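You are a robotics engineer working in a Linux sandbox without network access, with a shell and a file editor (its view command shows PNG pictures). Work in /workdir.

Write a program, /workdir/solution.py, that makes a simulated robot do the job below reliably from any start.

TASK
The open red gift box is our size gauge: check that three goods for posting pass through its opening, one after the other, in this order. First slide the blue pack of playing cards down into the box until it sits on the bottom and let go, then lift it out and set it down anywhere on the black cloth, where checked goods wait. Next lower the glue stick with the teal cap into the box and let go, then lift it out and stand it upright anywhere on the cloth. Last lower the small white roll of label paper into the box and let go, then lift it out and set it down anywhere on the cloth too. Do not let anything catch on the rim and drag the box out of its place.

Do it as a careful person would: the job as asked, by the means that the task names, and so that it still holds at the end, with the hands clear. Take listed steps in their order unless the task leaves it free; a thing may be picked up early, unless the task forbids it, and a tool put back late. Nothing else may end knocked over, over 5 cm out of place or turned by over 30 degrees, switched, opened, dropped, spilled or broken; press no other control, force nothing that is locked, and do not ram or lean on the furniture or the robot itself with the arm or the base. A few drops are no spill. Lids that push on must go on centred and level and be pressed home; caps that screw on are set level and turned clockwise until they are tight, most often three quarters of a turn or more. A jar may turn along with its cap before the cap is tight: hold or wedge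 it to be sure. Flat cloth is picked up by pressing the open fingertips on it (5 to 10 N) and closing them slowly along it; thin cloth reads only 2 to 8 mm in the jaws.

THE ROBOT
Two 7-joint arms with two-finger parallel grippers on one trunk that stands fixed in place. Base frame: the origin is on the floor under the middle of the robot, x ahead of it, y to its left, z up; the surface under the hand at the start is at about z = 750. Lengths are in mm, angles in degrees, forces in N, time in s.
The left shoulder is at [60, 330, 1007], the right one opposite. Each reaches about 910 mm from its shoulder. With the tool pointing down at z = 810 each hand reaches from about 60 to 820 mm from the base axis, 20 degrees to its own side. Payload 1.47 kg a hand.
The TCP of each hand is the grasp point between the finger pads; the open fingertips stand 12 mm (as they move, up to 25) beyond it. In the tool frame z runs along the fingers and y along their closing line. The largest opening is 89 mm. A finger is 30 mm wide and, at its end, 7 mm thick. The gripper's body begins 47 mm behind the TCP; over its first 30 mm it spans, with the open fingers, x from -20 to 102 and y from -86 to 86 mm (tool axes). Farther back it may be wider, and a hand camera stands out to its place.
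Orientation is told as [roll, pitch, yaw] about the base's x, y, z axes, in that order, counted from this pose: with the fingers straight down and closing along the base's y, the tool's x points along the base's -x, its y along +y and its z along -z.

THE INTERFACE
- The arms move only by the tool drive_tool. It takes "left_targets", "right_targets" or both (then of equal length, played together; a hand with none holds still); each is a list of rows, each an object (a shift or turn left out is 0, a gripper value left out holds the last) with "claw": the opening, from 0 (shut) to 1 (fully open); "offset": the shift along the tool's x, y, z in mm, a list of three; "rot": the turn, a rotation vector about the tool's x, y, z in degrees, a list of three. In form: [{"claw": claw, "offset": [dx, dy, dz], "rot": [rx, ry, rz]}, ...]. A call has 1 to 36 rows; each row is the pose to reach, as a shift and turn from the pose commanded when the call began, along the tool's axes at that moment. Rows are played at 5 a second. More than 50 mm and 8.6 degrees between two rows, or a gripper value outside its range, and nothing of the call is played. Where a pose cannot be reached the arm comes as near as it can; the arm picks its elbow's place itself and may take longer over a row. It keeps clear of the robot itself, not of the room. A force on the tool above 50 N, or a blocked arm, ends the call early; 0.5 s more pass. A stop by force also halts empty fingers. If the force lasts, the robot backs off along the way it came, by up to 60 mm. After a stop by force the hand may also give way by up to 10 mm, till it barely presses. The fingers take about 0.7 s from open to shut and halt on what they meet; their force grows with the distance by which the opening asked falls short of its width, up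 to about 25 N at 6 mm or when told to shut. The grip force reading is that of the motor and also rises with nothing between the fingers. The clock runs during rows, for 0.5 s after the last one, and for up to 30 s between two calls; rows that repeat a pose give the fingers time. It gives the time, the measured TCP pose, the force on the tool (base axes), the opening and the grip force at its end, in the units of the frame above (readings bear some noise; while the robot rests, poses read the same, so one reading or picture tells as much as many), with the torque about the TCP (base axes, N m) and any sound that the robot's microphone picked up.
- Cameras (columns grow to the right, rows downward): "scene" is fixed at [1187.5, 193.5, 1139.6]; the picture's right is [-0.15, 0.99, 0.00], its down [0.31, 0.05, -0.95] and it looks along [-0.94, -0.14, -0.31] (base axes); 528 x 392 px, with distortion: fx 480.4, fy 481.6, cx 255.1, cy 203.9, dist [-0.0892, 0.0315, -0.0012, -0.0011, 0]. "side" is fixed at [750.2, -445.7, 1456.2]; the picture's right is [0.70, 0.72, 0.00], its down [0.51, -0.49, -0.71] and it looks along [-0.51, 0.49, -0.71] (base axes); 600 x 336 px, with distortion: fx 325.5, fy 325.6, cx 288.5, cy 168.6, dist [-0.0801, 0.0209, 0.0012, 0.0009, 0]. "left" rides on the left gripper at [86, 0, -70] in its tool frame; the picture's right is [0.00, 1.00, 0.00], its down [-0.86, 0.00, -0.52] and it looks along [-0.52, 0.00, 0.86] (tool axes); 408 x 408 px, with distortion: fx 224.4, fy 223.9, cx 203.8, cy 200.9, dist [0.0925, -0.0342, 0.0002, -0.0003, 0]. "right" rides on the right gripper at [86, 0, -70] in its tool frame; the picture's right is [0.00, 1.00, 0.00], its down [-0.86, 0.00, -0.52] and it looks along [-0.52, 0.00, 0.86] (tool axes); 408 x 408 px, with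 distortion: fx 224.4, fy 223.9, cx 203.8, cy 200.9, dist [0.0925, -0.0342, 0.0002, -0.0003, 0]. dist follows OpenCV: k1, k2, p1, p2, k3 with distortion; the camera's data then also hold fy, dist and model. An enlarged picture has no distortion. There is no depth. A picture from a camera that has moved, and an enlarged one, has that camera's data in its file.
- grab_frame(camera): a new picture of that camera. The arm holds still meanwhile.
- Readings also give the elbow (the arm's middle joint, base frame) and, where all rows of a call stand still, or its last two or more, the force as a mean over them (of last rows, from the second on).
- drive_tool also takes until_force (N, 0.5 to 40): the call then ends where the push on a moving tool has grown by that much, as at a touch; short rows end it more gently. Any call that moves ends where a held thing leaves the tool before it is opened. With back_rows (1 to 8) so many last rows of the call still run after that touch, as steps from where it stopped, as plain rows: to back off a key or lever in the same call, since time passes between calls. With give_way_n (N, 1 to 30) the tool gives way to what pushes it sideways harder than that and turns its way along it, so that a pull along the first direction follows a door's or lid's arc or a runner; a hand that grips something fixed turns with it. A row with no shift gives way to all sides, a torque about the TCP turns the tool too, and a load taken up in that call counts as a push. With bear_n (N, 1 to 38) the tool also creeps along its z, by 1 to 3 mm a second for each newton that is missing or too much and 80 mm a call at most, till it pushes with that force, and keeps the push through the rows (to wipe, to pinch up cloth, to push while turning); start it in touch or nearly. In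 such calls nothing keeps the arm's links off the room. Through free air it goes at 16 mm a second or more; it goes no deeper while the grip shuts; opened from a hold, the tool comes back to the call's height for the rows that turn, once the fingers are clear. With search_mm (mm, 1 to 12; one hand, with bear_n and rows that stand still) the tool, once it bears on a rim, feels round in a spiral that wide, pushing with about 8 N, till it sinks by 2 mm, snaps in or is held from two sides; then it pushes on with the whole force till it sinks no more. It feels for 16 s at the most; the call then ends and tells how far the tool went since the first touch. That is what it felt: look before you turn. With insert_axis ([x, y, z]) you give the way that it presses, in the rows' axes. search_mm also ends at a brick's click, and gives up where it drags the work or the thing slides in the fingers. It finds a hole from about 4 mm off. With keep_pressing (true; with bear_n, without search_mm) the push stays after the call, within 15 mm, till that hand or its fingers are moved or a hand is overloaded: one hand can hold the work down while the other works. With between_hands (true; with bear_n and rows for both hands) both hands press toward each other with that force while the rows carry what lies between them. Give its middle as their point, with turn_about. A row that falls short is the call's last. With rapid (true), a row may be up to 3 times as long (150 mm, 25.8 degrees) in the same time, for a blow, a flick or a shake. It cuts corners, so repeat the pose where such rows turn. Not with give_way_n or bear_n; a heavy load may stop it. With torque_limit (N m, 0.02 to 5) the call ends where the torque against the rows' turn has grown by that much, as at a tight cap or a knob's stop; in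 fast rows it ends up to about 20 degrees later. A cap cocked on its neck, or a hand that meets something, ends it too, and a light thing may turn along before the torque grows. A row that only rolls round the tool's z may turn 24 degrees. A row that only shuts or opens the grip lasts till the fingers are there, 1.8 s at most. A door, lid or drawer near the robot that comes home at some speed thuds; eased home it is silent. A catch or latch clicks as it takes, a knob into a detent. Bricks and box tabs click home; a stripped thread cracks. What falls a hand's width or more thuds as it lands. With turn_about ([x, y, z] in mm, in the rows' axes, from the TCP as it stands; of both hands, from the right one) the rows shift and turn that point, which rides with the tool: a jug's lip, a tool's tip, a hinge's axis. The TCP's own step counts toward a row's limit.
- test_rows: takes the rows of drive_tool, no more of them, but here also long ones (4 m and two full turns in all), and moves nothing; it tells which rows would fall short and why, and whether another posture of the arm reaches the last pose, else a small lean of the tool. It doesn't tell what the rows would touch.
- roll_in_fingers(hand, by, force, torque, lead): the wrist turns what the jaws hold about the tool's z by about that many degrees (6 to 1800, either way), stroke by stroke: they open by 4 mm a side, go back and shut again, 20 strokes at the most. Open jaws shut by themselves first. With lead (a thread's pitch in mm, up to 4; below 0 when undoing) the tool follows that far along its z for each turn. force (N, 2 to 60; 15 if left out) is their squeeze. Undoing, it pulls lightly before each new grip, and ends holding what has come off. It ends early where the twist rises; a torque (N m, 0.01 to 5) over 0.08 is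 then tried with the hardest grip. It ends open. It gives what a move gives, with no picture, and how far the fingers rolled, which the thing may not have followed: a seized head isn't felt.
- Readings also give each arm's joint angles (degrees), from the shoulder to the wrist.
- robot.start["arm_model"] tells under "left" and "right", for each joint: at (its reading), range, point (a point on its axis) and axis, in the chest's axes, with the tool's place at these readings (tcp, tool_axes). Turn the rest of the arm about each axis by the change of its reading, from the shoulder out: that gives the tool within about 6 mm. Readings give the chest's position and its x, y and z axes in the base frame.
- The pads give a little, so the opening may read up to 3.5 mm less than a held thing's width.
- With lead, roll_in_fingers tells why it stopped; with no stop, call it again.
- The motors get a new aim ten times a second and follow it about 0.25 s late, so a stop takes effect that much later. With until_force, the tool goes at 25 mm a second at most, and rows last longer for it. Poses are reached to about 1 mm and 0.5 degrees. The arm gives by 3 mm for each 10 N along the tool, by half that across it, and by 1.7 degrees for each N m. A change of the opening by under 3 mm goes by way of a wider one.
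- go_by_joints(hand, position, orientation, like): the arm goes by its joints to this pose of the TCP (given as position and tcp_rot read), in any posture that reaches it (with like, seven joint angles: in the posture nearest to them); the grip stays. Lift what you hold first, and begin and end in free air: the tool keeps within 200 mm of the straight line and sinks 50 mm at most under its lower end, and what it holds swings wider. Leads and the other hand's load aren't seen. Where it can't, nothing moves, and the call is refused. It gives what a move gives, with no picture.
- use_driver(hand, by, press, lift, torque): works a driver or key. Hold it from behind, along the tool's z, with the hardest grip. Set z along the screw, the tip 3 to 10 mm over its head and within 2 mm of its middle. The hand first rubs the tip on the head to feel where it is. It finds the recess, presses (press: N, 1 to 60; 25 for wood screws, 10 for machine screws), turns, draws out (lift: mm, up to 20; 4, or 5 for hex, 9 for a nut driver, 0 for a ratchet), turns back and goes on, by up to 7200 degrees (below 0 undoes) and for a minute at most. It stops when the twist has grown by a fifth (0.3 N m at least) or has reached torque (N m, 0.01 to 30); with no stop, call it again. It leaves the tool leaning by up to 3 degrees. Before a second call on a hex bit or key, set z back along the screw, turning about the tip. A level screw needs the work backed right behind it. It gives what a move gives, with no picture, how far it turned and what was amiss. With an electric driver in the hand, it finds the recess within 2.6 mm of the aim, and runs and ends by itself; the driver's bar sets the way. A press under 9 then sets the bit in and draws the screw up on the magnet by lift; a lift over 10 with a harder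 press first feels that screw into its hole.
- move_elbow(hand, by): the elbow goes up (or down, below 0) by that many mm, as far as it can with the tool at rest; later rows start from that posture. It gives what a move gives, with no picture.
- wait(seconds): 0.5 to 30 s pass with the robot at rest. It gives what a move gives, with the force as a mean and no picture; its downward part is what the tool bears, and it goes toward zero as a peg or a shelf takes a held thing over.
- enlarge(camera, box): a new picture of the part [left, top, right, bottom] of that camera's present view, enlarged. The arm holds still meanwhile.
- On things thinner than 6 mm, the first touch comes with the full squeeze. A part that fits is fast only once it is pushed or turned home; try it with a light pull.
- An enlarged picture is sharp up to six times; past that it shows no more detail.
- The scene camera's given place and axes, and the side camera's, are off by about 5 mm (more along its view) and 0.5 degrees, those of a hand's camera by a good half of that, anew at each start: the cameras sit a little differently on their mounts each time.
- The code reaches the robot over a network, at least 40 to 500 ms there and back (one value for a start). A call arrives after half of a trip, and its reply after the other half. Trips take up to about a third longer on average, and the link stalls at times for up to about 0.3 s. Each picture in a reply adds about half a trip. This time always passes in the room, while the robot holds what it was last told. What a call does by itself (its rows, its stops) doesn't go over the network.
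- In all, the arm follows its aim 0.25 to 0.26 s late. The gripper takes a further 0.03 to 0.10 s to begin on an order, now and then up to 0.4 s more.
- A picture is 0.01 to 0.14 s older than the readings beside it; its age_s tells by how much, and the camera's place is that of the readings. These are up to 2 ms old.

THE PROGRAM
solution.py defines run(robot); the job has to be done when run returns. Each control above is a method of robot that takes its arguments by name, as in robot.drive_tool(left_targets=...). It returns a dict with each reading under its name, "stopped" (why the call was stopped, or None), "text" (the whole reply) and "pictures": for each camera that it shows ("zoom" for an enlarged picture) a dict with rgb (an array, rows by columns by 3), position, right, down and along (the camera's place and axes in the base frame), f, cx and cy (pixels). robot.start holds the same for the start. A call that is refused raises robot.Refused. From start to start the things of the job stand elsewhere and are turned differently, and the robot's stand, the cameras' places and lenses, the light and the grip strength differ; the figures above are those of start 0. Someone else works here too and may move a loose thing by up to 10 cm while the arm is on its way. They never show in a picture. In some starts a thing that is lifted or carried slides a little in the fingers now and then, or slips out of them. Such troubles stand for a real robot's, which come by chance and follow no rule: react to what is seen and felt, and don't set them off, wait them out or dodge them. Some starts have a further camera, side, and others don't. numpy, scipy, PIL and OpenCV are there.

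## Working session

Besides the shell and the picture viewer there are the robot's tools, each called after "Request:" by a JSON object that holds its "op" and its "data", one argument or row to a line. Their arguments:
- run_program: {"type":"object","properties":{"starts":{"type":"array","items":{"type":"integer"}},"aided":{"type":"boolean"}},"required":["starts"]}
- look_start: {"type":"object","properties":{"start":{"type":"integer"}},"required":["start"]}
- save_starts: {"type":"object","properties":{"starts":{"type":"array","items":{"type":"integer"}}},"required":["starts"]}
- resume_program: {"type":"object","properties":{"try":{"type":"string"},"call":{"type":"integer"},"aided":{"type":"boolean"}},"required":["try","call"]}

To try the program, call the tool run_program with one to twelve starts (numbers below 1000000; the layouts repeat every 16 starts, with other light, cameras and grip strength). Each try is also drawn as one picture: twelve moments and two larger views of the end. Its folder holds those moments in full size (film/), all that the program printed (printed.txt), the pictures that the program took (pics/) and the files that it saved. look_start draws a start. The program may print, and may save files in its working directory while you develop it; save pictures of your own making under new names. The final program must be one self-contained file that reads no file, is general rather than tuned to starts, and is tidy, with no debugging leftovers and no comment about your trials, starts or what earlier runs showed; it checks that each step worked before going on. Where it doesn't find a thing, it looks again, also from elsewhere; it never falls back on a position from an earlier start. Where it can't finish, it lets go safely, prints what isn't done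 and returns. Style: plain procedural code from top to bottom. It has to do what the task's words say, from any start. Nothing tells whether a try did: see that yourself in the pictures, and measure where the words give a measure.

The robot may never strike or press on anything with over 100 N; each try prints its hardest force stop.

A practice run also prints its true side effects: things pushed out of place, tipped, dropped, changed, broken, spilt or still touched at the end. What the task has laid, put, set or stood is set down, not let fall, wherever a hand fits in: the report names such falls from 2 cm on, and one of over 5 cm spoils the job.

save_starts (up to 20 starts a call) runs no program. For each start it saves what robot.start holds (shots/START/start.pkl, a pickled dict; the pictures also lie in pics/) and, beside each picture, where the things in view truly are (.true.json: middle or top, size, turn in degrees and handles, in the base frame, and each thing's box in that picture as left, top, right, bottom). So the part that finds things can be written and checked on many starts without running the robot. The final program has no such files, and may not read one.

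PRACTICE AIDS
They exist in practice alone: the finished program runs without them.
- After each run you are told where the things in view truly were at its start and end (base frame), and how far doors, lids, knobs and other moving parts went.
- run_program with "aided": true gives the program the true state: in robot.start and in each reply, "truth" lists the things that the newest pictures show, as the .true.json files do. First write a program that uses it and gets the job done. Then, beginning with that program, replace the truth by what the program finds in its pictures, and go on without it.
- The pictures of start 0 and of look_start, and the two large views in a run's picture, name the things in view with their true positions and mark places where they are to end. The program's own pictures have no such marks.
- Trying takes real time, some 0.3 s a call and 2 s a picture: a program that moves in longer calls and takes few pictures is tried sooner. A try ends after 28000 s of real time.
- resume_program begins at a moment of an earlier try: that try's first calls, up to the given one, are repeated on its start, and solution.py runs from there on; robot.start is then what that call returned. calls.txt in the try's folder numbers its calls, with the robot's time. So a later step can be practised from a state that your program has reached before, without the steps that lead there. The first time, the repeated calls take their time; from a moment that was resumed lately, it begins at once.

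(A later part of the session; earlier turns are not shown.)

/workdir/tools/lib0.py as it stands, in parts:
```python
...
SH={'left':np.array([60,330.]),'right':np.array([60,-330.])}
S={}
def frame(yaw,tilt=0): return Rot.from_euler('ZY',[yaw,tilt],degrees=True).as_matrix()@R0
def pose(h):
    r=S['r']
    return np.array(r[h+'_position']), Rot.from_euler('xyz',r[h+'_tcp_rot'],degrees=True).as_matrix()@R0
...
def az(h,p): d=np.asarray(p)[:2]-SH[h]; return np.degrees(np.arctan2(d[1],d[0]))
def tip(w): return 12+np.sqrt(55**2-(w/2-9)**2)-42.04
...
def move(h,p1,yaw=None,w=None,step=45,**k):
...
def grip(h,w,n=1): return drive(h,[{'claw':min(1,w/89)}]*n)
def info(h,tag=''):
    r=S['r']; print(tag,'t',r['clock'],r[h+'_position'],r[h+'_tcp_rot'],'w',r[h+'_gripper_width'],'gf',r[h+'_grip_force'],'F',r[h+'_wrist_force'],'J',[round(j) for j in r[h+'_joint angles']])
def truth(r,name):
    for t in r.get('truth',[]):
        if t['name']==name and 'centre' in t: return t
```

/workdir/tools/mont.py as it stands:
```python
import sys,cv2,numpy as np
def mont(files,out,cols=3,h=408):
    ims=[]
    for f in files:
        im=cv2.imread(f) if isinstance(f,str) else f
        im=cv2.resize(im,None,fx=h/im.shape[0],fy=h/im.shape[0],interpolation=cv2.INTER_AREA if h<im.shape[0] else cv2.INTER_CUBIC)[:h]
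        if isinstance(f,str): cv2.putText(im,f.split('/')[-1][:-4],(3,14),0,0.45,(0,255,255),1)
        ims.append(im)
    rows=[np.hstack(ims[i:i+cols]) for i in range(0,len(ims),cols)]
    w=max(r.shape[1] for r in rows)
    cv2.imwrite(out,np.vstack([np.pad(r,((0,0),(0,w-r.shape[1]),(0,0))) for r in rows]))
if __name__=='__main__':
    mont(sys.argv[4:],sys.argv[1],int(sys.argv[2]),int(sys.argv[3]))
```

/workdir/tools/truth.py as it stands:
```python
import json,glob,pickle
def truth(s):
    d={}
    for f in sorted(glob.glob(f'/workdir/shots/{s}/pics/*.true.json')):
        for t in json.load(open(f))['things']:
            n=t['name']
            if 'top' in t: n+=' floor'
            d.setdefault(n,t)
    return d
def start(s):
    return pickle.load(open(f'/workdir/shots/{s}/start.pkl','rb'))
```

Request:
{"op": "run_program", "data": {
  "starts": [0],
  "aided": true
}}

```text
start 0: the program ran to its end; ended at 87 s after 67 calls; force stops 0; side effects: none; picture: runs/003_start0/film.png
truly, at the start (base frame, mm): pack of cards middle [464.0, -29.0, 759.0], turned -4.0 degrees; gift box top [444.0, 118.0, 754.0], turned 100.0 degrees; work cloth middle [667.0, -89.0, 751.0]; glue stick middle [325.0, -118.0, 798.0], turned 27.0 degrees; gift box middle [444.0, 118.0, 771.0], turned 100.0 degrees; thermal label roll middle [357.0, 321.0, 766.0], turned -59.0 degrees; checked sticker pack middle [706.0, 240.0, 777.0], turned -135.0 degrees; rosebud sticker pack middle [715.0, 253.0, 777.0], turned -135.0 degrees; star sticker book middle [715.0, 239.0, 775.0], turned -135.0 degrees; posy sticker pack middle [718.0, 246.0, 778.0], turned -135.0 degrees; tulip sticker pack middle [716.0, 258.0, 776.0], turned -135.0 degrees; pebble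 sticker pack middle [727.0, 203.0, 783.0], turned -135.0 degrees; night sticker pack middle [714.0, 265.0, 771.0], turned -135.0 degrees; lilac sticker pack middle [711.0, 268.0, 769.0], turned -135.0 degrees; pond sticker pack middle [711.0, 270.0, 769.0], turned -135.0 degrees; sprig sticker pack middle [720.0, 253.0, 776.0], turned -135.0 degrees
truly, at the end (base frame, mm): pack of cards middle [464.0, -29.0, 759.0], turned -4.0 degrees; gift box top [444.0, 117.0, 754.0], turned 100.0 degrees; work cloth middle [667.0, -89.0, 751.0]; glue stick middle [325.0, -118.0, 798.0], turned 27.0 degrees; gift box middle [444.0, 117.0, 771.0], turned 100.0 degrees; thermal label roll middle [357.0, 321.0, 766.0], turned -59.0 degrees; pebble sticker pack middle [727.0, 203.0, 783.0], turned -135.0 degrees; rosy sticker pack middle [738.0, 189.0, 789.0], turned -135.0 degrees; checked sticker pack middle [706.0, 240.0, 777.0], turned -135.0 degrees; landscape sticker pack middle [742.0, 196.0, 788.0], turned -135.0 degrees; pen case lid middle [761.0, 4.0, 772.0], turned to -0.0 degrees (shut 0.0, open 115.0); star sticker book middle [715.0, 239.0, 775.0], turned -135.0 degrees; toadstool sticker book middle [726.0, 227.0, 776.0], turned -135.0 degrees; posy sticker pack middle [718.0, 246.0, 778.0], turned -135.0 degrees; rosebud sticker pack middle [715.0, 253.0, 777.0], turned -135.0 degrees; bunny sticker pack middle [733.0, 234.0, 784.0], turned -135.0 degrees
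truly, parts that move: pen case lid turns from 0 (shut) to 115 (open) degrees: -0 at the start, -0 to -0 on the way, -0 at the end
 F [0.6, -0.6, 0.1] J [60, 34, -12, 98, 9, 48, -56]
     {'name': 'gift box', 'centre': [443.0, 118.0, 771.0], 'size': [131.0, 111.0, 42.0], 'yaw': 100.0, 'tilt': 0, 'foot_top_z': [750.0, 792.0]}
depth 5.8 thick 7.5 t 29.7 [444.2, 117.8, 798.2] [-0.4, 0.0, -80.0] w 88.9 gf 0.0 F [0.4, -0.4, -0.8] J [59, 35, -12, 97, 9, 48, -57]
     {'name': 'gift box', 'centre': [445.0, 118.0, 774.0], 'size': [131.0, 111.0, 42.0], 'yaw': 100.0, 'tilt': 0, 'foot_top_z': [753.0, 796.0]}
depth 10.6 thick 7.7 t 37.0 [443.7, 118.5, 793.5] [0.0, -0.1, -79.9] w 88.6 gf 0.1 F [0.1, -0.4, -0.4] J [59, 36, -12, 98, 9, 48, -56]
     {'name': 'gift box', 'centre': [444.0, 117.0, 775.0], 'size': [131.0, 111.0, 42.0], 'yaw': 100.0, 'tilt': 0, 'foot_top_z': [753.0, 796.0]}
depth 16.1 thick 8.0 t 44.1 [444.9, 118.1, 788.3] [0.0, 0.4, -79.9] w 88.0 gf 0.2 F [0.0, 0.0, -1.5] J [59, 36, -11, 98, 10, 46, -57]
     {'name': 'gift box', 'centre': [445.0, 117.0, 774.0], 'size': [131.0, 111.0, 42.0], 'yaw': 100.0, 'tilt': 0, 'foot_top_z': [753.0, 795.0]}
depth 21.2 thick 8.4 t 51.5 [444.2, 118.3, 783.5] [0.0, -0.1, -79.9] w 87.3 gf 0.0 F [0.0, 0.1, -0.1] J [59, 37, -11, 98, 9, 46, -56]
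     {'name': 'gift box', 'centre': [444.0, 117.0, 774.0], 'size': [131.0, 111.0, 42.0], 'yaw': 100.0, 'tilt': 0, 'foot_top_z': [753.0, 795.0]}
depth 29.5 thick 13.0 t 58.1 [443.5, 117.1, 778.5] [0.0, -0.1, -79.9] w 78.1 gf 0.0 F [0.2, 0.9, -0.8] J [59, 37, -11, 98, 9, 46, -56]
     {'name': 'gift box', 'centre': [444.0, 117.0, 771.0], 'size': [131.0, 111.0, 42.0], 'yaw': 100.0, 'tilt': 0, 'foot_top_z': [750.0, 792.0]}
   STOP 60.8 stopped in row 1 (right hand): the force on the tool changed by as much as was asked; the commanded pose now lies on the row's line, as far along as the tool got
depth 31.6 thick 13.5 t 69.3 [443.9, 117.8, 776.7] [0.4, -0.2, -79.9] w 77.1 gf 0.2 F [-0.5, -0.8, -0.5] J [59, 37, -11, 98, 9, 45, -56]
     {'name': 'gift box', 'centre': [444.0, 117.0, 771.0], 'size': [131.0, 111.0, 42.0], 'yaw': 100.0, 'tilt': 0, 'foot_top_z': [750.0, 792.0]}
   STOP 71.8 stopped in row 1 (right hand): the force on the tool changed by as much as was asked; the commanded pose now lies on the row's line, as far along as the tool got
depth 31.6 thick 13.4 t 80.4 [443.5, 117.6, 776.7] [0.4, -0.1, -79.9] w 77.3 gf 0.1 F [-0.2, -0.5, -0.4] J [59, 37, -11, 99, 9, 45, -56]
     {'name': 'gift box', 'centre': [444.0, 117.0, 771.0], 'size': [131.0, 111.0, 42.0], 'yaw': 100.0, 'tilt': 0, 'foot_top_z': [750.0, 792.0]}
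```

```bash
cd /workdir; cat tools/lib0.py > solution.py; cat >> solution.py <<'E'
LOG=[]
T={}
N={'cards':'pack of cards','glue':'glue stick','roll':'thermal label roll','box':'gift box','cloth':'work cloth'}
def upd(r):
    for k,n in N.items():
        t=truth(r,n)
        if t:
            T[k]=t
def snap(h,tag,name=None):
    g=S['robot'].grab_frame(camera=h); upd(g)
    LOG.append(dict(tag=tag,hand=h,pic=g['pictures'][h],truth={k:truth(g,n) for k,n in N.items()},r={k:v for k,v in S['r'].items() if k not in('pictures','truth','text')}))
    r=S['r']
    if name:
        t=truth(g,N[name]); 
        print(len(LOG)-1,tag,r['clock'],r[h+'_position'],'w',r[h+'_gripper_width'],r[h+'_grip_force'],'|',t and (t['centre'],t['yaw'],t['tilt']),'box',T['box']['centre'][:2],[ (k,v) for k,v in r.items() if 'sound' in k or 'hear' in k])
def best(h,p,y,opts=(0,180)):
    return min([y+o for o in opts],key=lambda a:abs((a-az(h,p))%360-180))
def over(h,p,yaw,z,back=0,w=None):
    q=np.array([p[0],p[1],z])-back*frame(yaw)[:,0]; move(h,q,yaw,w)
def run(robot):
    S['robot']=robot; S['r']=robot.start; upd(robot.start)
    try: job(robot)
    finally: pickle.dump(LOG,open('log.pkl','wb'))
def job(robot):
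    for name,h,W,zg,spot in (('cards','right',66,3,(-70,-120)),('glue','right',25,62,(-70,0)),('roll','left',31,3,(-80,130))):
        o='left' if h=='right' else 'right'
        move(o,[280,SH[o][1]*1.7,1050],az(o,[280,SH[o][1]*1.7])+(90 if o=='left' else 270))
        t=T[name]
        def gy(t): return best(h,t['centre'],t['yaw']+(90 if name=='cards' else 0)) if name!='glue' else az(h,t['centre'])+(270 if h=='right' else 90)
        over(h,t['centre'],gy(t),1000,50,89); snap(h,name+' high',name); t=T[name]
        z=750+zg+tip(W)
        over(h,t['centre'],gy(t),max(900,z+90),50,min(89,W+25)); snap(h,name+' hover',name); t=T[name]
        over(h,t['centre'],gy(t),z+45); snap(h,name+' near',name); t=T[name]
        over(h,t['centre'],gy(t),z); snap(h,name+' at',name)
        grip(h,0,2); snap(h,name+' gripped',name)
        p=pose(h)[0]; move(h,p+[0,0,110]); snap(h,name+' lifted',name)
        b=T['box']; y=best(h,b['centre'],b['yaw']+90)
        over(h,b['centre'],y,z+110,70); snap(h,name+' boxlook',name); b=T['box']
        over(h,b['centre'],y,z+60); snap(h,name+' overbox',name)
        p=pose(h)[0]; move(h,[p[0],p[1],z+10],until_force=4,step=5); move(h,[p[0],p[1],z-4],until_force=3,step=1.5); info(h,'   down'); snap(h,name+' inbox',name)
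        p=pose(h)[0]
        grip(h,W+12,2); snap(h,name+' letgo',name)
        move(h,p+[0,0,60]); snap(h,name+' withdrawn',name)
        over(h,p,y,z+110,50); snap(h,name+' withdrawn2',name)
        t=T[name]; over(h,t['centre'],y,z+60); over(h,t['centre'],y,z+4)
        grip(h,0,2); snap(h,name+' regripped',name)
        p=pose(h)[0]; move(h,p+[0,0,110]); snap(h,name+' lifted2',name)
        c=np.array(T['cloth']['centre'][:2])+spot; y=az(h,c)+(310 if h=='right' else 50)
        over(h,c,y,z+110); snap(h,name+' overcloth',name)
        p=pose(h)[0]; move(h,[p[0],p[1],z+20]); move(h,[p[0],p[1],z-8],until_force=3,step=1.5); info(h,'   down'); snap(h,name+' oncloth',name)
        grip(h,W+20,2); p=pose(h)[0]; move(h,p+[0,0,110]); snap(h,name+' done',name)
        move(h,p+[0,0,230]);
E
```

```text
(no output)
```

Request:
{"op": "run_program", "data": {
  "starts": [0,1],
  "aided": true
}}

```text
start 0: the program ran to its end; ended at 131 s after 123 calls; force stops 1, the hardest at 50 N; side effects: pack of cards was let fall 4 cm into its place; picture: runs/004_start0/film.png
truly, at the start (base frame, mm): pack of cards middle [464.0, -29.0, 759.0], turned -4.0 degrees; gift box top [444.0, 118.0, 754.0], turned 100.0 degrees; work cloth middle [667.0, -89.0, 751.0]; glue stick middle [325.0, -118.0, 798.0], turned 27.0 degrees; gift box middle [444.0, 118.0, 771.0], turned 100.0 degrees; thermal label roll middle [357.0, 321.0, 766.0], turned -59.0 degrees; checked sticker pack middle [706.0, 240.0, 777.0], turned -135.0 degrees; rosebud sticker pack middle [715.0, 253.0, 777.0], turned -135.0 degrees; star sticker book middle [715.0, 239.0, 775.0], turned -135.0 degrees; posy sticker pack middle [718.0, 246.0, 778.0], turned -135.0 degrees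; tulip sticker pack middle [716.0, 258.0, 776.0], turned -135.0 degrees; pebble sticker pack middle [727.0, 203.0, 783.0], turned -135.0 degrees; night sticker pack middle [714.0, 265.0, 771.0], turned -135.0 degrees; lilac sticker pack middle [711.0, 268.0, 769.0], turned -135.0 degrees; pond sticker pack middle [711.0, 270.0, 769.0], turned -135.0 degrees; sprig sticker pack middle [720.0, 253.0, 776.0], turned -135.0 degrees
truly, at the end (base frame, mm): pack of cards middle [445.0, 120.0, 763.0], turned -80.0 degrees; gift box top [444.0, 118.0, 754.0], turned 100.0 degrees; work cloth middle [667.0, -89.0, 751.0]; glue stick middle [599.0, -90.0, 800.0], turned 51.0 degrees; gift box middle [444.0, 118.0, 771.0], turned 100.0 degrees; thermal label roll middle [589.0, 41.0, 767.0], turned -159.0 degrees; pen case lid middle [761.0, 4.0, 772.0], turned to -0.0 degrees (shut 0.0, open 115.0); rosy sticker pack middle [738.0, 189.0, 789.0], turned -135.0 degrees; pen case middle [761.0, 4.0, 757.0], turned -90.0 degrees; landscape sticker pack middle [742.0, 196.0, 788.0], turned -135.0 degrees; pebble sticker pack middle [727.0, 203.0, 783.0], turned -135.0 degrees; bunny sticker book middle [754.0, 199.0, 779.0], turned -135.0 degrees; bear sticker book middle [739.0, 214.0, 777.0], turned -135.0 degrees; checked sticker pack middle [706.0, 240.0, 777.0], turned -135.0 degrees; vine sticker pack middle [771.0, 197.0, 785.0], turned -135.0 degrees; toadstool sticker book middle [726.0, 227.0, 776.0], turned -135.0 degrees
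truly, parts that move: pen case lid turns from 0 (shut) to 115 (open) degrees: -0 at the start, -0 to -0 on the way, -0 at the end; resin lamp drawer slides from 0 (shut) to 105 (open) mm: 0 at the start, 0 to 0 on the way, 0 at the end
.0, 321.4, 777.9] w 55.9 0.0 | ([357.0, 321.0, 766.0], -59.0, 0) box [444.0, 118.0] []
38 roll gripped 98.1 [357.0, 321.2, 777.9] w 31.2 25.1 | ([357.0, 321.0, 766.0], -59.0, 1) box [444.0, 118.0] []
39 roll lifted 99.4 [356.8, 320.5, 887.1] w 31.2 25.5 | ([357.0, 320.0, 875.0], -60.0, 1) box [444.0, 118.0] []
40 roll boxlook 101.9 [375.9, 106.4, 888.1] w 31.2 24.8 | ([376.0, 106.0, 876.0], 10.0, 1) box [444.0, 118.0] []
41 roll overbox 103.3 [445.0, 119.1, 838.0] w 31.2 25.3 | ([445.0, 119.0, 826.0], 10.0, 1) box [444.0, 118.0] []
   STOP 106.0 stopped in row 10 (left hand): the force on the tool changed by as much as was asked; the commanded pose now lies on the row's line, as far along as the tool got
   STOP 107.1 stopped in row 2 (left hand): the force on the tool changed by as much as was asked; the commanded pose now lies on the row's line, as far along as the tool got
   down t 107.1 [444.3, 119.0, 801.1] [0.0, 0.1, -169.7] w 31.2 gf 25.2 F [-0.9, 0.0, 0.0] J [40, 10, -11, 135, 3, 35, 37]
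42 roll inbox 107.1 [444.3, 119.0, 801.1] w 31.2 25.2 | ([445.0, 119.0, 789.0], 10.0, 1) box [444.0, 118.0] []
43 roll letgo 108.4 [444.3, 119.0, 801.0] w 43.4 0.1 | ([445.0, 119.0, 789.0], 10.0, 0) box [444.0, 118.0] []
44 roll withdrawn 109.7 [443.7, 119.4, 860.8] w 43.4 0.1 | ([445.0, 119.0, 789.0], 10.0, 0) box [444.0, 118.0] []
45 roll withdrawn2 111.0 [395.5, 110.2, 888.3] w 43.4 0.1 | ([445.0, 119.0, 789.0], 10.0, 0) box [444.0, 118.0] []
   STOP 113.3 stopped in row 2 (left hand): the force on the tool passed its limit at 50 N (the readings are from after the stop); the commanded pose is now the measured one
46 roll regripped 115.0 [445.6, 118.5, 797.7] w 31.1 25.0 | ([445.0, 118.0, 789.0], 10.0, 0) box [444.0, 118.0] []
47 roll lifted2 116.5 [445.2, 119.1, 906.0] w 31.1 24.7 | ([444.0, 119.0, 897.0], 10.0, 0) box [444.0, 118.0] []
48 roll overcloth 121.6 [587.9, 40.6, 887.4] w 31.1 24.5 | ([589.0, 41.0, 878.0], -158.0, 0) box [444.0, 118.0] []
   STOP 126.8 stopped in row 17 (left hand): the force on the tool changed by as much as was asked; the commanded pose now lies on the row's line, as far along as the tool got
   down t 126.8 [588.0, 40.1, 776.7] [-0.1, -0.1, 21.5] w 31.1 gf 24.3 F [-0.2, -0.4, 0.5] J [25, 39, 5, 95, -4, 46, -127]
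49 roll oncloth 126.8 [588.0, 40.1, 776.7] w 31.1 24.3 | ([589.0, 41.0, 767.0], -158.0, 0) box [444.0, 118.0] []
50 roll done 129.4 [587.2, 40.2, 886.3] w 51.2 0.1 | ([589.0, 41.0, 767.0], -159.0, 0) box [444.0, 118.0] []

start 1: the program ran to its end; ended at 144 s after 123 calls; force stops 0; side effects: none; picture: runs/004_start1/film.png
truly, at the start (base frame, mm): pack of cards middle [382.0, -39.0, 759.0], turned 54.0 degrees; gift box top [308.0, 127.0, 754.0], turned -155.0 degrees; work cloth middle [667.0, -139.0, 751.0]; glue stick middle [296.0, -52.0, 798.0], turned -104.0 degrees; gift box middle [308.0, 127.0, 771.0], turned -155.0 degrees; thermal label roll middle [357.0, 442.0, 766.0], turned 122.0 degrees
truly, at the end (base frame, mm): pack of cards middle [599.0, -253.0, 761.0], turned -132.0 degrees; gift box top [308.0, 127.0, 754.0], turned -155.0 degrees; work cloth middle [667.0, -139.0, 751.0]; glue stick middle [597.0, -136.0, 800.0], turned -94.0 degrees; gift box middle [308.0, 127.0, 771.0], turned -155.0 degrees; thermal label roll middle [588.0, -9.0, 767.0], turned 17.0 degrees; pen case lid middle [761.0, -46.0, 772.0], turned to -0.0 degrees (shut 0.0, open 115.0); rosy sticker pack middle [738.0, 139.0, 789.0], turned -135.0 degrees; pen case middle [761.0, -46.0, 757.0], turned -90.0 degrees; landscape sticker pack middle [742.0, 146.0, 788.0], turned -135.0 degrees; pebble sticker pack middle [727.0, 153.0, 783.0], turned -135.0 degrees; bunny sticker book middle [754.0, 149.0, 779.0], turned -135.0 degrees; bear sticker book middle [739.0, 164.0, 777.0], turned -135.0 degrees; vine sticker pack middle [771.0, 147.0, 785.0], turned -135.0 degrees; checked sticker pack middle [706.0, 190.0, 777.0], turned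 -135.0 degrees; toadstool sticker book middle [726.0, 177.0, 776.0], turned -135.0 degrees
truly, parts that move: pen case lid turns from 0 (shut) to 115 (open) degrees: -0 at the start, -0 to -0 on the way, -0 at the end; resin lamp drawer slides from 0 (shut) to 105 (open) mm: 0 at the start, 0 to 0 on the way, 0 at the end
.0], 122.0, 0) box [308.0, 127.0] []
38 roll gripped 109.8 [357.7, 441.6, 777.8] w 31.4 27.9 | ([357.0, 442.0, 766.0], 122.0, 1) box [308.0, 127.0] []
   short left [358. 442. 888.] 2.3 [10.3, -28.1, -30.8, 153.9, -18.2, 52.0, -64.1]
39 roll lifted 111.5 [355.4, 441.8, 888.1] w 31.4 27.4 | ([355.0, 442.0, 876.0], 122.0, 2) box [308.0, 127.0] []
40 roll boxlook 113.8 [277.9, 191.7, 887.3] w 31.4 28.1 | ([278.0, 192.0, 875.0], 115.0, 1) box [308.0, 127.0] []
41 roll overbox 115.3 [308.6, 126.2, 838.7] w 31.4 27.2 | ([308.0, 126.0, 826.0], 115.0, 2) box [308.0, 127.0] []
   short left [309. 126. 788.] 2.4 [35.7, -5.6, 3.6, 158.8, 1.5, 26.8, -26.9]
   STOP 120.2 stopped in row 5 (left hand): the force on the tool changed by as much as was asked; the commanded pose now lies on the row's line, as far along as the tool got
   down t 120.2 [310.5, 125.5, 782.3] [-0.4, 0.3, 115.0] w 31.4 gf 27.9 F [-0.3, 0.5, 1.0] J [36, -5, 4, 159, 0, 25, -26]
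42 roll inbox 120.2 [310.5, 125.5, 782.3] w 31.4 27.9 | ([310.0, 126.0, 770.0], 115.0, 2) box [308.0, 127.0] []
43 roll letgo 121.9 [310.5, 125.5, 782.3] w 43.1 0.1 | ([311.0, 126.0, 770.0], 115.0, 0) box [308.0, 127.0] []
44 roll withdrawn 123.4 [309.7, 125.8, 842.1] w 43.1 0.0 | ([311.0, 126.0, 770.0], 115.0, 0) box [308.0, 127.0] []
45 roll withdrawn2 124.9 [290.3, 169.5, 887.2] w 43.1 0.1 | ([311.0, 126.0, 770.0], 115.0, 0) box [308.0, 127.0] []
   short left [311. 126. 838.] 2.5 [35.1, -15.3, 3.9, 156.7, 1.3, 38.9, -27.1]
46 roll regripped 128.7 [309.5, 125.6, 782.0] w 31.3 27.8 | ([309.0, 126.0, 770.0], 115.0, 0) box [308.0, 127.0] []
47 roll lifted2 130.3 [309.2, 124.6, 891.2] w 31.3 28.0 | ([309.0, 125.0, 879.0], 115.0, 0) box [308.0, 127.0] []
   short left [587.  -9. 888.] 2.3 [30.4, 34.7, 3.1, 81.6, -2.1, 63.6, -128.6]
48 roll overcloth 133.9 [588.6, -8.6, 889.2] w 31.3 27.3 | ([589.0, -9.0, 876.0], 18.0, 0) box [308.0, 127.0] []
   STOP 139.2 stopped in row 15 (left hand): the force on the tool changed by as much as was asked; the commanded pose now lies on the row's line, as far along as the tool got
   down t 139.2 [588.2, -9.0, 779.0] [0.2, 0.1, 17.3] w 31.3 gf 27.9 F [0.1, 0.9, 1.2] J [30, 43, 4, 86, -4, 51, -128]
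49 roll oncloth 139.2 [588.2, -9.0, 779.0] w 31.3 27.9 | ([588.0, -9.0, 767.0], 17.0, 0) box [308.0, 127.0] []
50 roll done 142.3 [587.4, -8.3, 887.8] w 51.3 0.1 | ([588.0, -9.0, 767.0], 17.0, 0) box [308.0, 127.0] []
   short left [ 588.   -9. 1009.] 2.4 [28.6, 33.3, 6.7, 64.0, -3.7, 82.9, -128.1]
```

```bash
cd /workdir; head -24 runs/004_start0/printed.txt | cut -c1-210; echo; grep -v "roll" runs/004_start1/printed.txt | cut -c1-150 | head -48
```

```text
0 cards high 7.3 [460.5, -78.8, 999.9] w 88.9 0.0 | ([464.0, -29.0, 759.0], -4.0, 0) box [444.0, 118.0] []
1 cards hover 8.6 [461.1, -79.6, 900.5] w 88.9 0.0 | ([464.0, -29.0, 759.0], -4.0, 0) box [444.0, 118.0] []
2 cards near 10.0 [463.1, -27.9, 817.7] w 88.9 0.1 | ([464.0, -29.0, 759.0], -4.0, 0) box [444.0, 118.0] []
3 cards at 11.1 [464.1, -28.4, 772.0] w 88.9 0.2 | ([464.0, -29.0, 759.0], -4.0, 0) box [444.0, 118.0] []
4 cards gripped 12.6 [463.7, -28.7, 772.0] w 66.2 24.9 | ([464.0, -29.0, 760.0], -4.0, 0) box [444.0, 118.0] []
5 cards lifted 14.1 [464.4, -30.1, 881.9] w 66.2 25.0 | ([464.0, -31.0, 870.0], -4.0, 0) box [444.0, 118.0] []
6 cards boxlook 16.8 [374.5, 106.1, 881.5] w 66.2 24.5 | ([374.0, 106.0, 869.0], -80.0, 1) box [444.0, 118.0] []
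7 cards overbox 17.9 [444.1, 119.8, 833.2] w 66.2 24.8 | ([443.0, 119.0, 820.0], -79.0, 0) box [444.0, 118.0] []
   STOP 22.9 stopped in row 7 (right hand): the force on the tool changed by as much as was asked; the commanded pose now lies on the row's line, as far along as the tool got
   down t 22.9 [444.5, 119.5, 775.8] [0.0, 0.1, -169.7] w 66.2 gf 24.5 F [-0.5, -0.1, -0.3] J [60, 38, -13, 98, 11, 46, 32]
8 cards inbox 22.9 [444.5, 119.5, 775.8] w 66.2 24.5 | ([444.0, 119.0, 764.0], -79.0, 0) box [444.0, 118.0] []
9 cards letgo 24.2 [444.5, 119.5, 775.9] w 78.5 0.0 | ([444.0, 119.0, 763.0], -79.0, 0) box [444.0, 118.0] []
10 cards withdrawn 25.4 [444.2, 119.1, 836.4] w 78.5 0.1 | ([444.0, 119.0, 763.0], -79.0, 0) box [444.0, 118.0] []
11 cards withdrawn2 26.5 [395.2, 110.5, 882.6] w 78.5 0.0 | ([444.0, 119.0, 763.0], -79.0, 0) box [444.0, 118.0] []
12 cards regripped 30.5 [443.5, 119.1, 775.6] w 66.5 25.0 | ([444.0, 119.0, 763.0], -79.0, 0) box [444.0, 118.0] []
   STOP 32.5 stopped in row 3 (right hand): the held thing left the tool; the commanded pose is now the measured one
13 cards lifted2 32.5 [444.2, 119.9, 885.4] w 0.2 17.0 | ([444.0, 120.0, 763.0], -80.0, 0) box [444.0, 118.0] []
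14 cards overcloth 36.9 [597.4, -209.1, 881.1] w 0.2 18.3 | ([444.0, 120.0, 763.0], -80.0, 0) box [444.0, 118.0] []
   STOP 41.5 stopped in row 13 (right hand): the force on the tool changed by as much as was asked; the commanded pose now lies on the row's line, as far along as the tool got
   down t 41.5 [598.0, -209.4, 775.9] [0.3, -0.3, -37.4] w 0.2 gf 18.6 F [0.8, -0.3, 0.4] J [18, 30, -5, 109, 4, 40, -133]
15 cards oncloth 41.5 [598.0, -209.4, 775.9] w 0.2 18.6 | ([444.0, 120.0, 763.0], -80.0, 0) box [444.0, 118.0] []
16 cards done 44.6 [597.8, -209.6, 884.9] w 86.3 0.1 | ([444.0, 120.0, 763.0], -80.0, 0) box [444.0, 118.0] []
   short right [ 598. -209. 1005.] 2.1 [16.6, 14.6, -4.5, 92.0, 1.1, 73.3, -130.7]
   short right [ 356. -157. 1000.] 3.4 [26.7, -26.3, 3.4, 137.0, 1.3, 69.3, -99.6]

0 cards high 10.3 [342.1, -10.4, 1000.4] w 89.0 0.1 | ([382.0, -39.0, 759.0], 54.0, 0) box [308.0, 127.0] []
1 cards hover 12.0 [340.0, -8.6, 899.6] w 89.0 0.1 | ([382.0, -39.0, 759.0], 54.0, 0) box [308.0, 127.0] []
2 cards near 13.6 [382.9, -39.0, 818.1] w 89.0 0.1 | ([382.0, -39.0, 759.0], 54.0, 0) box [308.0, 127.0] []
3 cards at 15.0 [381.0, -38.8, 772.3] w 89.0 0.0 | ([382.0, -39.0, 759.0], 54.0, 0) box [308.0, 127.0] []
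4 cards gripped 17.3 [381.1, -38.7, 772.3] w 66.1 27.5 | ([382.0, -39.0, 759.0], 54.0, 0) box [308.0, 127.0] []
   short right [381. -39. 882.] 2.3 [59.7, -0.2, -17.7, 132.4, -0.2, 47.7, 78.4]
5 cards lifted 19.1 [382.2, -39.9, 880.7] w 66.1 27.8 | ([383.0, -40.0, 868.0], 54.0, 0) box [308.0, 127.0] []
6 cards boxlook 23.9 [337.2, 65.2, 883.3] w 66.1 28.0 | ([337.0, 66.0, 870.0], -155.0, 0) box [308.0, 127.0] []
7 cards overbox 25.5 [307.1, 126.4, 832.3] w 66.1 27.2 | ([307.0, 127.0, 819.0], -155.0, 0) box [308.0, 127.0] []
   STOP 30.5 stopped in row 6 (right hand): the force on the tool changed by as much as was asked; the commanded pose now lies on the row's line, as f
   down t 30.5 [308.2, 127.3, 776.3] [-0.1, 0.1, -64.9] w 66.1 gf 27.8 F [0.9, -1.3, 0.2] J [65, 26, -3, 117, 3, 38, -56]
8 cards inbox 30.5 [308.2, 127.3, 776.3] w 66.1 27.8 | ([308.0, 128.0, 763.0], -155.0, 0) box [308.0, 127.0] []
9 cards letgo 32.1 [308.1, 127.5, 776.3] w 78.2 0.2 | ([308.0, 128.0, 763.0], -155.0, 0) box [308.0, 127.0] []
10 cards withdrawn 33.5 [307.9, 126.0, 836.6] w 78.2 0.0 | ([308.0, 128.0, 763.0], -155.0, 0) box [308.0, 127.0] []
11 cards withdrawn2 35.1 [329.2, 82.3, 882.6] w 78.2 0.0 | ([308.0, 128.0, 763.0], -155.0, 0) box [308.0, 127.0] []
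   short right [308. 128. 776.] 2.2 [65.2, 25.6, -3.6, 117.1, 2.9, 37.3, -55.5]
12 cards regripped 39.3 [306.0, 126.7, 776.5] w 65.8 27.5 | ([306.0, 127.0, 763.0], -155.0, 0) box [308.0, 127.0] []
   short right [306. 127. 886.] 3.1 [64.4, 14.2, -3.0, 113.5, 1.1, 52.3, -54.3]
13 cards lifted2 41.1 [306.0, 125.2, 883.8] w 65.8 28.2 | ([305.0, 126.0, 871.0], -155.0, 0) box [308.0, 127.0] []
   short right [ 597. -259.  882.] 9.1 [27.6, 19.7, -21.6, 106.3, 8.2, 55.4, -134.8]
14 cards overcloth 44.3 [599.2, -253.9, 889.6] w 65.8 27.8 | ([598.0, -254.0, 876.0], -133.0, 1) box [308.0, 127.0] []
   short right [ 599. -254.  792.] 4.1 [26.1, 29.4, -19.9, 110.1, 14.0, 43.0, -139.5]
   STOP 49.7 stopped in row 14 (right hand): the force on the tool changed by as much as was asked; the commanded pose now lies on the row's line, as 
   down t 49.7 [599.5, -253.8, 773.9] [0.2, 0.2, -42.3] w 65.8 gf 27.8 F [0.3, 0.0, 0.3] J [25, 31, -18, 110, 15, 41, -140]
15 cards oncloth 49.7 [599.5, -253.8, 773.9] w 65.8 27.8 | ([599.0, -253.0, 761.0], -132.0, 0) box [308.0, 127.0] []
16 cards done 52.7 [599.1, -254.9, 882.5] w 86.4 0.0 | ([599.0, -253.0, 761.0], -132.0, 0) box [308.0, 127.0] []
   short right [ 334.  -84. 1000.] 3.8 [45.8, -20.3, -3.5, 131.3, -1.1, 69.0, -96.9]
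17 glue high 58.1 [336.3, -82.6, 1002.5] w 88.8 0.0 | ([296.0, -52.0, 798.0], -104.0, 0) box [308.0, 127.0] []
   short right [334. -84. 927.] 2.5 [45.6, -17.2, -3.4, 141.6, -1.0, 55.6, -96.8]
18 glue hover 60.3 [331.8, -85.1, 926.4] w 50.0 0.2 | ([296.0, -52.0, 798.0], -104.0, 0) box [308.0, 127.0] []
   short right [296. -52. 882.] 4.0 [48.3, -12.3, 1.3, 145.6, -0.2, 46.7, -89.9]
19 glue near 61.7 [298.9, -50.9, 879.3] w 50.0 0.0 | ([296.0, -52.0, 798.0], -104.0, 0) box [308.0, 127.0] []
20 glue at 62.9 [296.5, -51.1, 836.7] w 50.0 0.0 | ([296.0, -52.0, 798.0], -104.0, 0) box [308.0, 127.0] []
21 glue gripped 64.8 [296.5, -51.1, 836.9] w 24.7 27.8 | ([297.0, -51.0, 799.0], -104.0, 0) box [308.0, 127.0] []
22 glue lifted 66.4 [296.1, -50.9, 946.7] w 24.7 27.7 | ([296.0, -51.0, 909.0], -104.0, 0) box [308.0, 127.0] []
23 glue boxlook 68.2 [337.7, 62.0, 945.9] w 24.7 27.7 | ([338.0, 61.0, 908.0], -129.0, 1) box [308.0, 127.0] []
   short right [308. 127. 897.] 3.4 [51.7, 13.7, 10.6, 111.4, -3.0, 55.2, -51.1]
24 glue overbox 69.8 [307.5, 127.4, 900.2] w 24.7 27.6 | ([307.0, 127.0, 862.0], -129.0, 1) box [308.0, 127.0] []
   short right [308. 127. 847.] 2.5 [51.7, 18.5, 10.5, 114.9, -4.5, 46.8, -50.0]
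   STOP 75.0 stopped in row 6 (right hand): the force on the tool changed by as much as was asked; the commanded pose now lies on the row's line, as f
   down t 75.0 [307.6, 128.7, 840.8] [-0.1, -0.1, -65.2] w 24.7 gf 28.2 F [0.0, -0.2, 0.0] J [52, 19, 10, 115, -5, 47, -50]
25 glue inbox 75.0 [307.6, 128.7, 840.8] w 24.7 28.2 | ([308.0, 128.0, 803.0], -129.0, 1) box [308.0, 127.0] []
26 glue letgo 76.6 [307.5, 128.7, 840.8] w 36.4 0.2 | ([307.0, 128.0, 802.0], -129.0, 0) box [308.0, 127.0] []
   short right [308. 129. 901.] 2.5 [50.8, 13.3, 11.5, 112.0, -3.2, 54.8, -51.0]
27 glue withdrawn 78.0 [306.9, 126.3, 901.0] w 36.4 0.0 | ([307.0, 128.0, 802.0], -129.0, 0) box [308.0, 127.0] []
   short right [329.  83. 947.] 2.2 [47.0, 6.1, 10.2, 113.4, -1.2, 60.8, -57.2]
28 glue withdrawn2 79.4 [330.3, 84.5, 945.8] w 36.4 0.1 | ([307.0, 128.0, 802.0], -129.0, 0) box [308.0, 127.0] []
29 glue regripped 83.6 [307.1, 129.1, 840.3] w 25.1 27.7 | ([308.0, 128.0, 803.0], -129.0, 0) box [308.0, 127.0] []
```

```bash
cd /workdir; python3 -c "
import sys; sys.path.insert(0,'tools')
import pickle,cv2,numpy as np
from mont import mont
L=pickle.load(open('runs/004_start1/log.pkl','rb'))
ims=[]
for i in (1,2,3,6,7,9,11,18,20,23,28,33,35,39,40,43,44,45):
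    im=L[i]['pic']['rgb'][:,:,::-1].copy(); cv2.putText(im,L[i]['tag'],(3,20),0,0.7,(0,255,255),2); ims.append(im)
mont(ims,'out/a.png',6,270)
"
```

```text
(no output)
```

View /workdir/out/a.png

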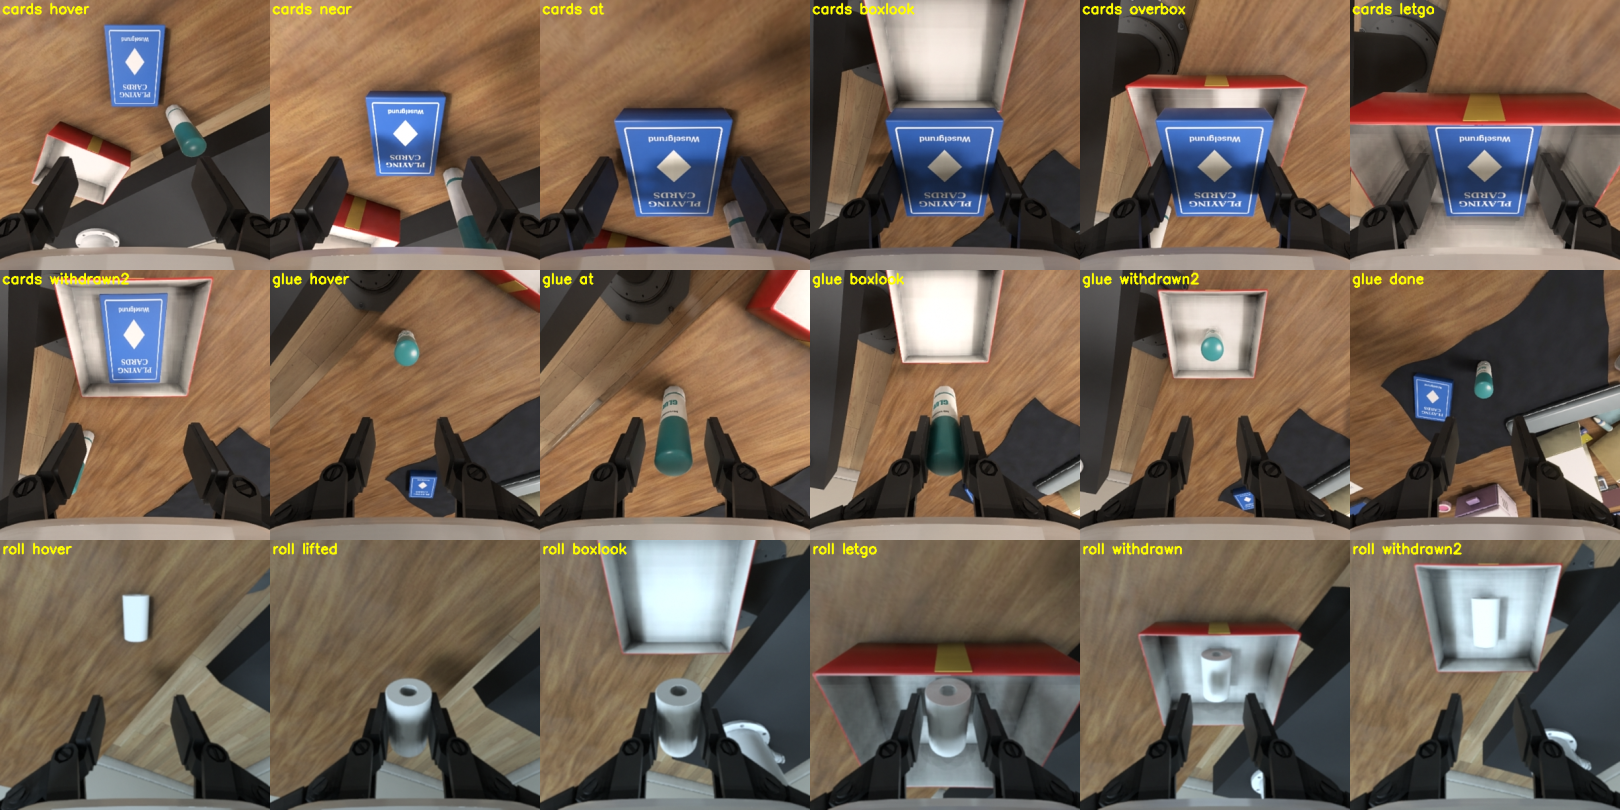

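```bash
cd /workdir; cat > tools/colors.py <<'E'
import sys; sys.path.insert(0,'tools')
from truth import *
import numpy as np, cv2
from scipy.spatial.transform import Rotation as Rot
def project(pic,P):
    d=np.asarray(P,float)-pic['position']; z=d@pic['along']; x=d@pic['right']/z; y=d@pic['down']/z
    k=pic.get('dist',[0]*5); r2=x*x+y*y; g=1+k[0]*r2+k[1]*r2*r2
    return np.stack([pic['f']*x*g+pic['cx'],pic.get('fy',pic['f'])*y*g+pic['cy']],-1)
def wood(rgb):
    a=rgb[:230].reshape(-1,3).astype(float)+2
    u=np.log(a[:,0]/a[:,1]); v=np.log(a[:,2]/a[:,1])
    m=(u>0.05)&(u<0.7)&(v<-0.15)&(a[:,1]>30)
    return np.median(u[m]),np.median(v[m]),np.median(a[m,1])
if __name__=='__main__':
  for s in range(16):
    st=start(s);T=truth(s)
    for c in ('right','left'):
        pic=st['pictures'][c]; w=wood(pic['rgb']); out=f'{s:2d}{c[0]} wood {w[0]:.2f} {w[1]:.2f} {w[2]:3.0f}'
        def at(P):
            q=project(pic,P)
            if not(3<q[0]<404 and 3<q[1]<250): return '       -        '
            x,y=np.round(q).astype(int); a=np.median(pic['rgb'][y-1:y+2,x-1:x+2].reshape(-1,3),0)+2.
            return f'{np.log(a[0]/a[1])-w[0]:5.2f} {np.log(a[2]/a[1])-w[1]:5.2f} {a[1]/w[2]:4.1f}'
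        def loc(n,o): t=T[n]; return np.array(t['centre'])+Rot.from_euler('z',t['yaw'],degrees=True).apply(o)
        out+=' |cd '+at(loc('pack of cards',[20,0,9.5]))+' |gl '+at(loc('glue stick',[0,0,35]))+' |bx '+at(loc('gift box',[0,0,-10]))+' |rl '+at(loc('thermal label roll',[0,0,5]))+' |cl '+at(np.array(T['work cloth']['centre'])+[-70,0 if c=='right' else 140,0])
        print(out)
  for s in (0,1):
    L=pickle.load(open(f'runs/004_start{s}/log.pkl','rb'))
    print([(l['hand'][0],)+tuple(np.round(wood(l['pic']['rgb']),2).tolist()) for l in L[::4]])
E
python3 tools/colors.py
```

```text
 0r wood 0.35 -0.44  90 |cd -0.62  0.82  1.4 |gl -1.02  0.36  1.4 |bx -0.30  0.36  2.7 |rl        -         |cl -0.30  0.41  0.4
 0l wood 0.32 -0.42  91 |cd -0.73  0.87  1.1 |gl        -         |bx -0.28  0.33  2.5 |rl -0.31  0.36  2.8 |cl -0.32  0.42  0.4
 1r wood 0.31 -0.37 114 |cd -0.66  0.81  1.2 |gl        -         |bx        -         |rl        -         |cl -0.31  0.41  0.5
 1l wood 0.15 -0.25 113 |cd -0.89  0.91  1.0 |gl        -         |bx -0.24  0.25  2.3 |rl -0.23  0.25  2.3 |cl -0.33  0.42  0.4
 2r wood 0.28 -0.34  81 |cd -0.64  0.85  1.2 |gl -0.94  0.35  1.5 |bx -0.26  0.31  2.8 |rl        -         |cl -0.28  0.43  0.4
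 2l wood 0.29 -0.37  87 |cd -0.62  0.75  1.3 |gl        -         |bx -0.27  0.32  2.6 |rl -0.29  0.34  2.9 |cl -0.29  0.45  0.4
 3r wood 0.33 -0.37 101 |cd -0.82  0.92  1.1 |gl -0.96  0.35  1.6 |bx -0.33  0.34  2.5 |rl        -         |cl -0.31  0.42  0.4
 3l wood 0.30 -0.36  94 |cd        -         |gl        -         |bx -0.27  0.32  2.5 |rl        -         |cl -0.34  0.40  0.4
 4r wood 0.32 -0.39 105 |cd -0.67  0.83  1.3 |gl        -         |bx        -         |rl        -         |cl -0.32  0.39  0.4
 4l wood 0.29 -0.39  99 |cd -0.84  0.93  1.1 |gl        -         |bx -0.28  0.34  2.6 |rl        -         |cl -0.31  0.46  0.4
 5r wood 0.31 -0.39 116 |cd -0.71  0.87  1.1 |gl -1.00  0.36  1.4 |bx -0.29  0.38  2.2 |rl        -         |cl -0.29  0.44  0.4
 5l wood 0.29 -0.36 116 |cd        -         |gl        -         |bx -0.29  0.36  2.2 |rl -0.28  0.36  2.2 |cl -0.31  0.42  0.4
 6r wood 0.33 -0.38  98 |cd -0.67  0.86  1.2 |gl -1.02  0.36  1.5 |bx -0.29  0.35  2.5 |rl        -         |cl -0.28  0.45  0.4
 6l wood 0.29 -0.38  91 |cd -0.86  0.94  1.0 |gl        -         |bx -0.27  0.32  2.6 |rl -0.29  0.34  2.8 |cl -0.29  0.45  0.4
 7r wood 0.37 -0.43  92 |cd -0.65  0.85  1.3 |gl -1.05  0.38  1.5 |bx -0.32  0.34  2.6 |rl        -         |cl -0.30  0.43  0.5
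 7l wood 0.30 -0.36  87 |cd        -         |gl        -         |bx -0.26  0.31  2.4 |rl -0.29  0.34  2.7 |cl -0.32  0.44  0.4
 8r wood 0.33 -0.41 104 |cd -0.79  0.92  1.1 |gl -0.93  0.35  1.5 |bx -0.33  0.39  2.5 |rl        -         |cl -0.31  0.41  0.4
 8l wood 0.31 -0.38  97 |cd        -         |gl -1.00  0.37  1.4 |bx -0.28  0.34  2.5 |rl -0.30  0.36  2.6 |cl -0.33  0.43  0.4
 9r wood 0.30 -0.40  92 |cd -0.75  0.90  1.2 |gl -0.86  0.32  1.3 |bx        -         |rl        -         |cl        -        
 9l wood 0.34 -0.45  76 |cd        -         |gl        -         |bx -0.27  0.35  2.8 |rl -0.29  0.37  3.0 |cl        -        
10r wood 0.27 -0.34  98 |cd -0.72  0.86  1.2 |gl -0.91  0.35  1.6 |bx        -         |rl        -         |cl -0.29  0.45  0.4
10l wood 0.26 -0.41  93 |cd        -         |gl        -         |bx -0.25  0.32  2.5 |rl -0.26  0.34  2.7 |cl -0.31  0.43  0.4
11r wood 0.30 -0.40  97 |cd -0.74  0.90  1.2 |gl        -         |bx        -         |rl        -         |cl -0.32  0.45  0.4
11l wood 0.30 -0.39  82 |cd        -         |gl        -         |bx -0.28  0.34  2.6 |rl -0.29  0.35  2.9 |cl -0.37  0.45  0.4
12r wood 0.35 -0.40 102 |cd -0.69  0.87  1.2 |gl -1.00  0.37  1.5 |bx        -         |rl -0.01  0.01  1.1 |cl -0.32  0.42  0.5
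12l wood 0.34 -0.40  97 |cd        -         |gl        -         |bx -0.29  0.34  2.5 |rl        -         |cl -0.32  0.42  0.4
13r wood 0.31 -0.41 110 |cd -0.61  0.80  1.4 |gl -0.66  0.37  1.8 |bx -0.31  0.41  2.3 |rl        -         |cl -0.33  0.43  0.5
13l wood 0.25 -0.37 114 |cd -0.82  0.92  1.0 |gl        -         |bx -0.25  0.37  2.3 |rl -0.25  0.37  2.3 |cl -0.31  0.43  0.4
14r wood 0.25 -0.32 108 |cd -0.62  0.81  1.3 |gl -1.06  0.33  1.1 |bx -0.25  0.32  2.4 |rl        -         |cl -0.29  0.43  0.4
14l wood 0.27 -0.34  71 |cd -0.92  0.99  0.9 |gl        -         |bx -0.27  0.33  2.6 |rl        -         |cl -0.38  0.44  0.4
15r wood 0.32 -0.42  97 |cd -0.76  0.93  1.1 |gl -0.98  0.35  1.5 |bx -0.31  0.38  2.6 |rl        -         |cl -0.32  0.45  0.4
15l wood 0.35 -0.44  86 |cd        -         |gl -1.13  0.32  0.8 |bx -0.29  0.35  2.6 |rl -0.30  0.37  2.7 |cl -0.32  0.44  0.4
[('r', 0.35, -0.44, 100.0), ('r', 0.36, -0.44, 79.0), ('r', 0.36, -0.42, 86.0), ('r', 0.36, -0.42, 95.0), ('r', 0.37, -0.47, 89.0), ('r', 0.32, -0.39, 102.0), ('r', 0.35, -0.43, 117.0), ('r', 0.36, -0.45, 105.0), ('r', 0.35, -0.44, 99.0), ('l', 0.31, -0.41, 91.0), ('l', 0.33, -0.45, 82.0), ('l', 0.33, -0.43, 85.0), ('l', 0.32, -0.43, 69.0)]
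[('r', 0.3, -0.36, 115.0), ('r', 0.31, -0.36, 104.0), ('r', 0.3, -0.32, 105.0), ('r', 0.3, -0.31, 113.0), ('r', 0.33, -0.41, 96.0), ('r', 0.28, -0.32, 117.0), ('r', 0.28, -0.31, 128.0), ('r', 0.29, -0.32, 114.0), ('r', 0.32, -0.38, 105.0), ('l', 0.16, -0.26, 102.0), ('l', 0.14, -0.21, 112.0), ('l', 0.15, -0.23, 107.0), ('l', 0.15, -0.27, 101.0)]
```

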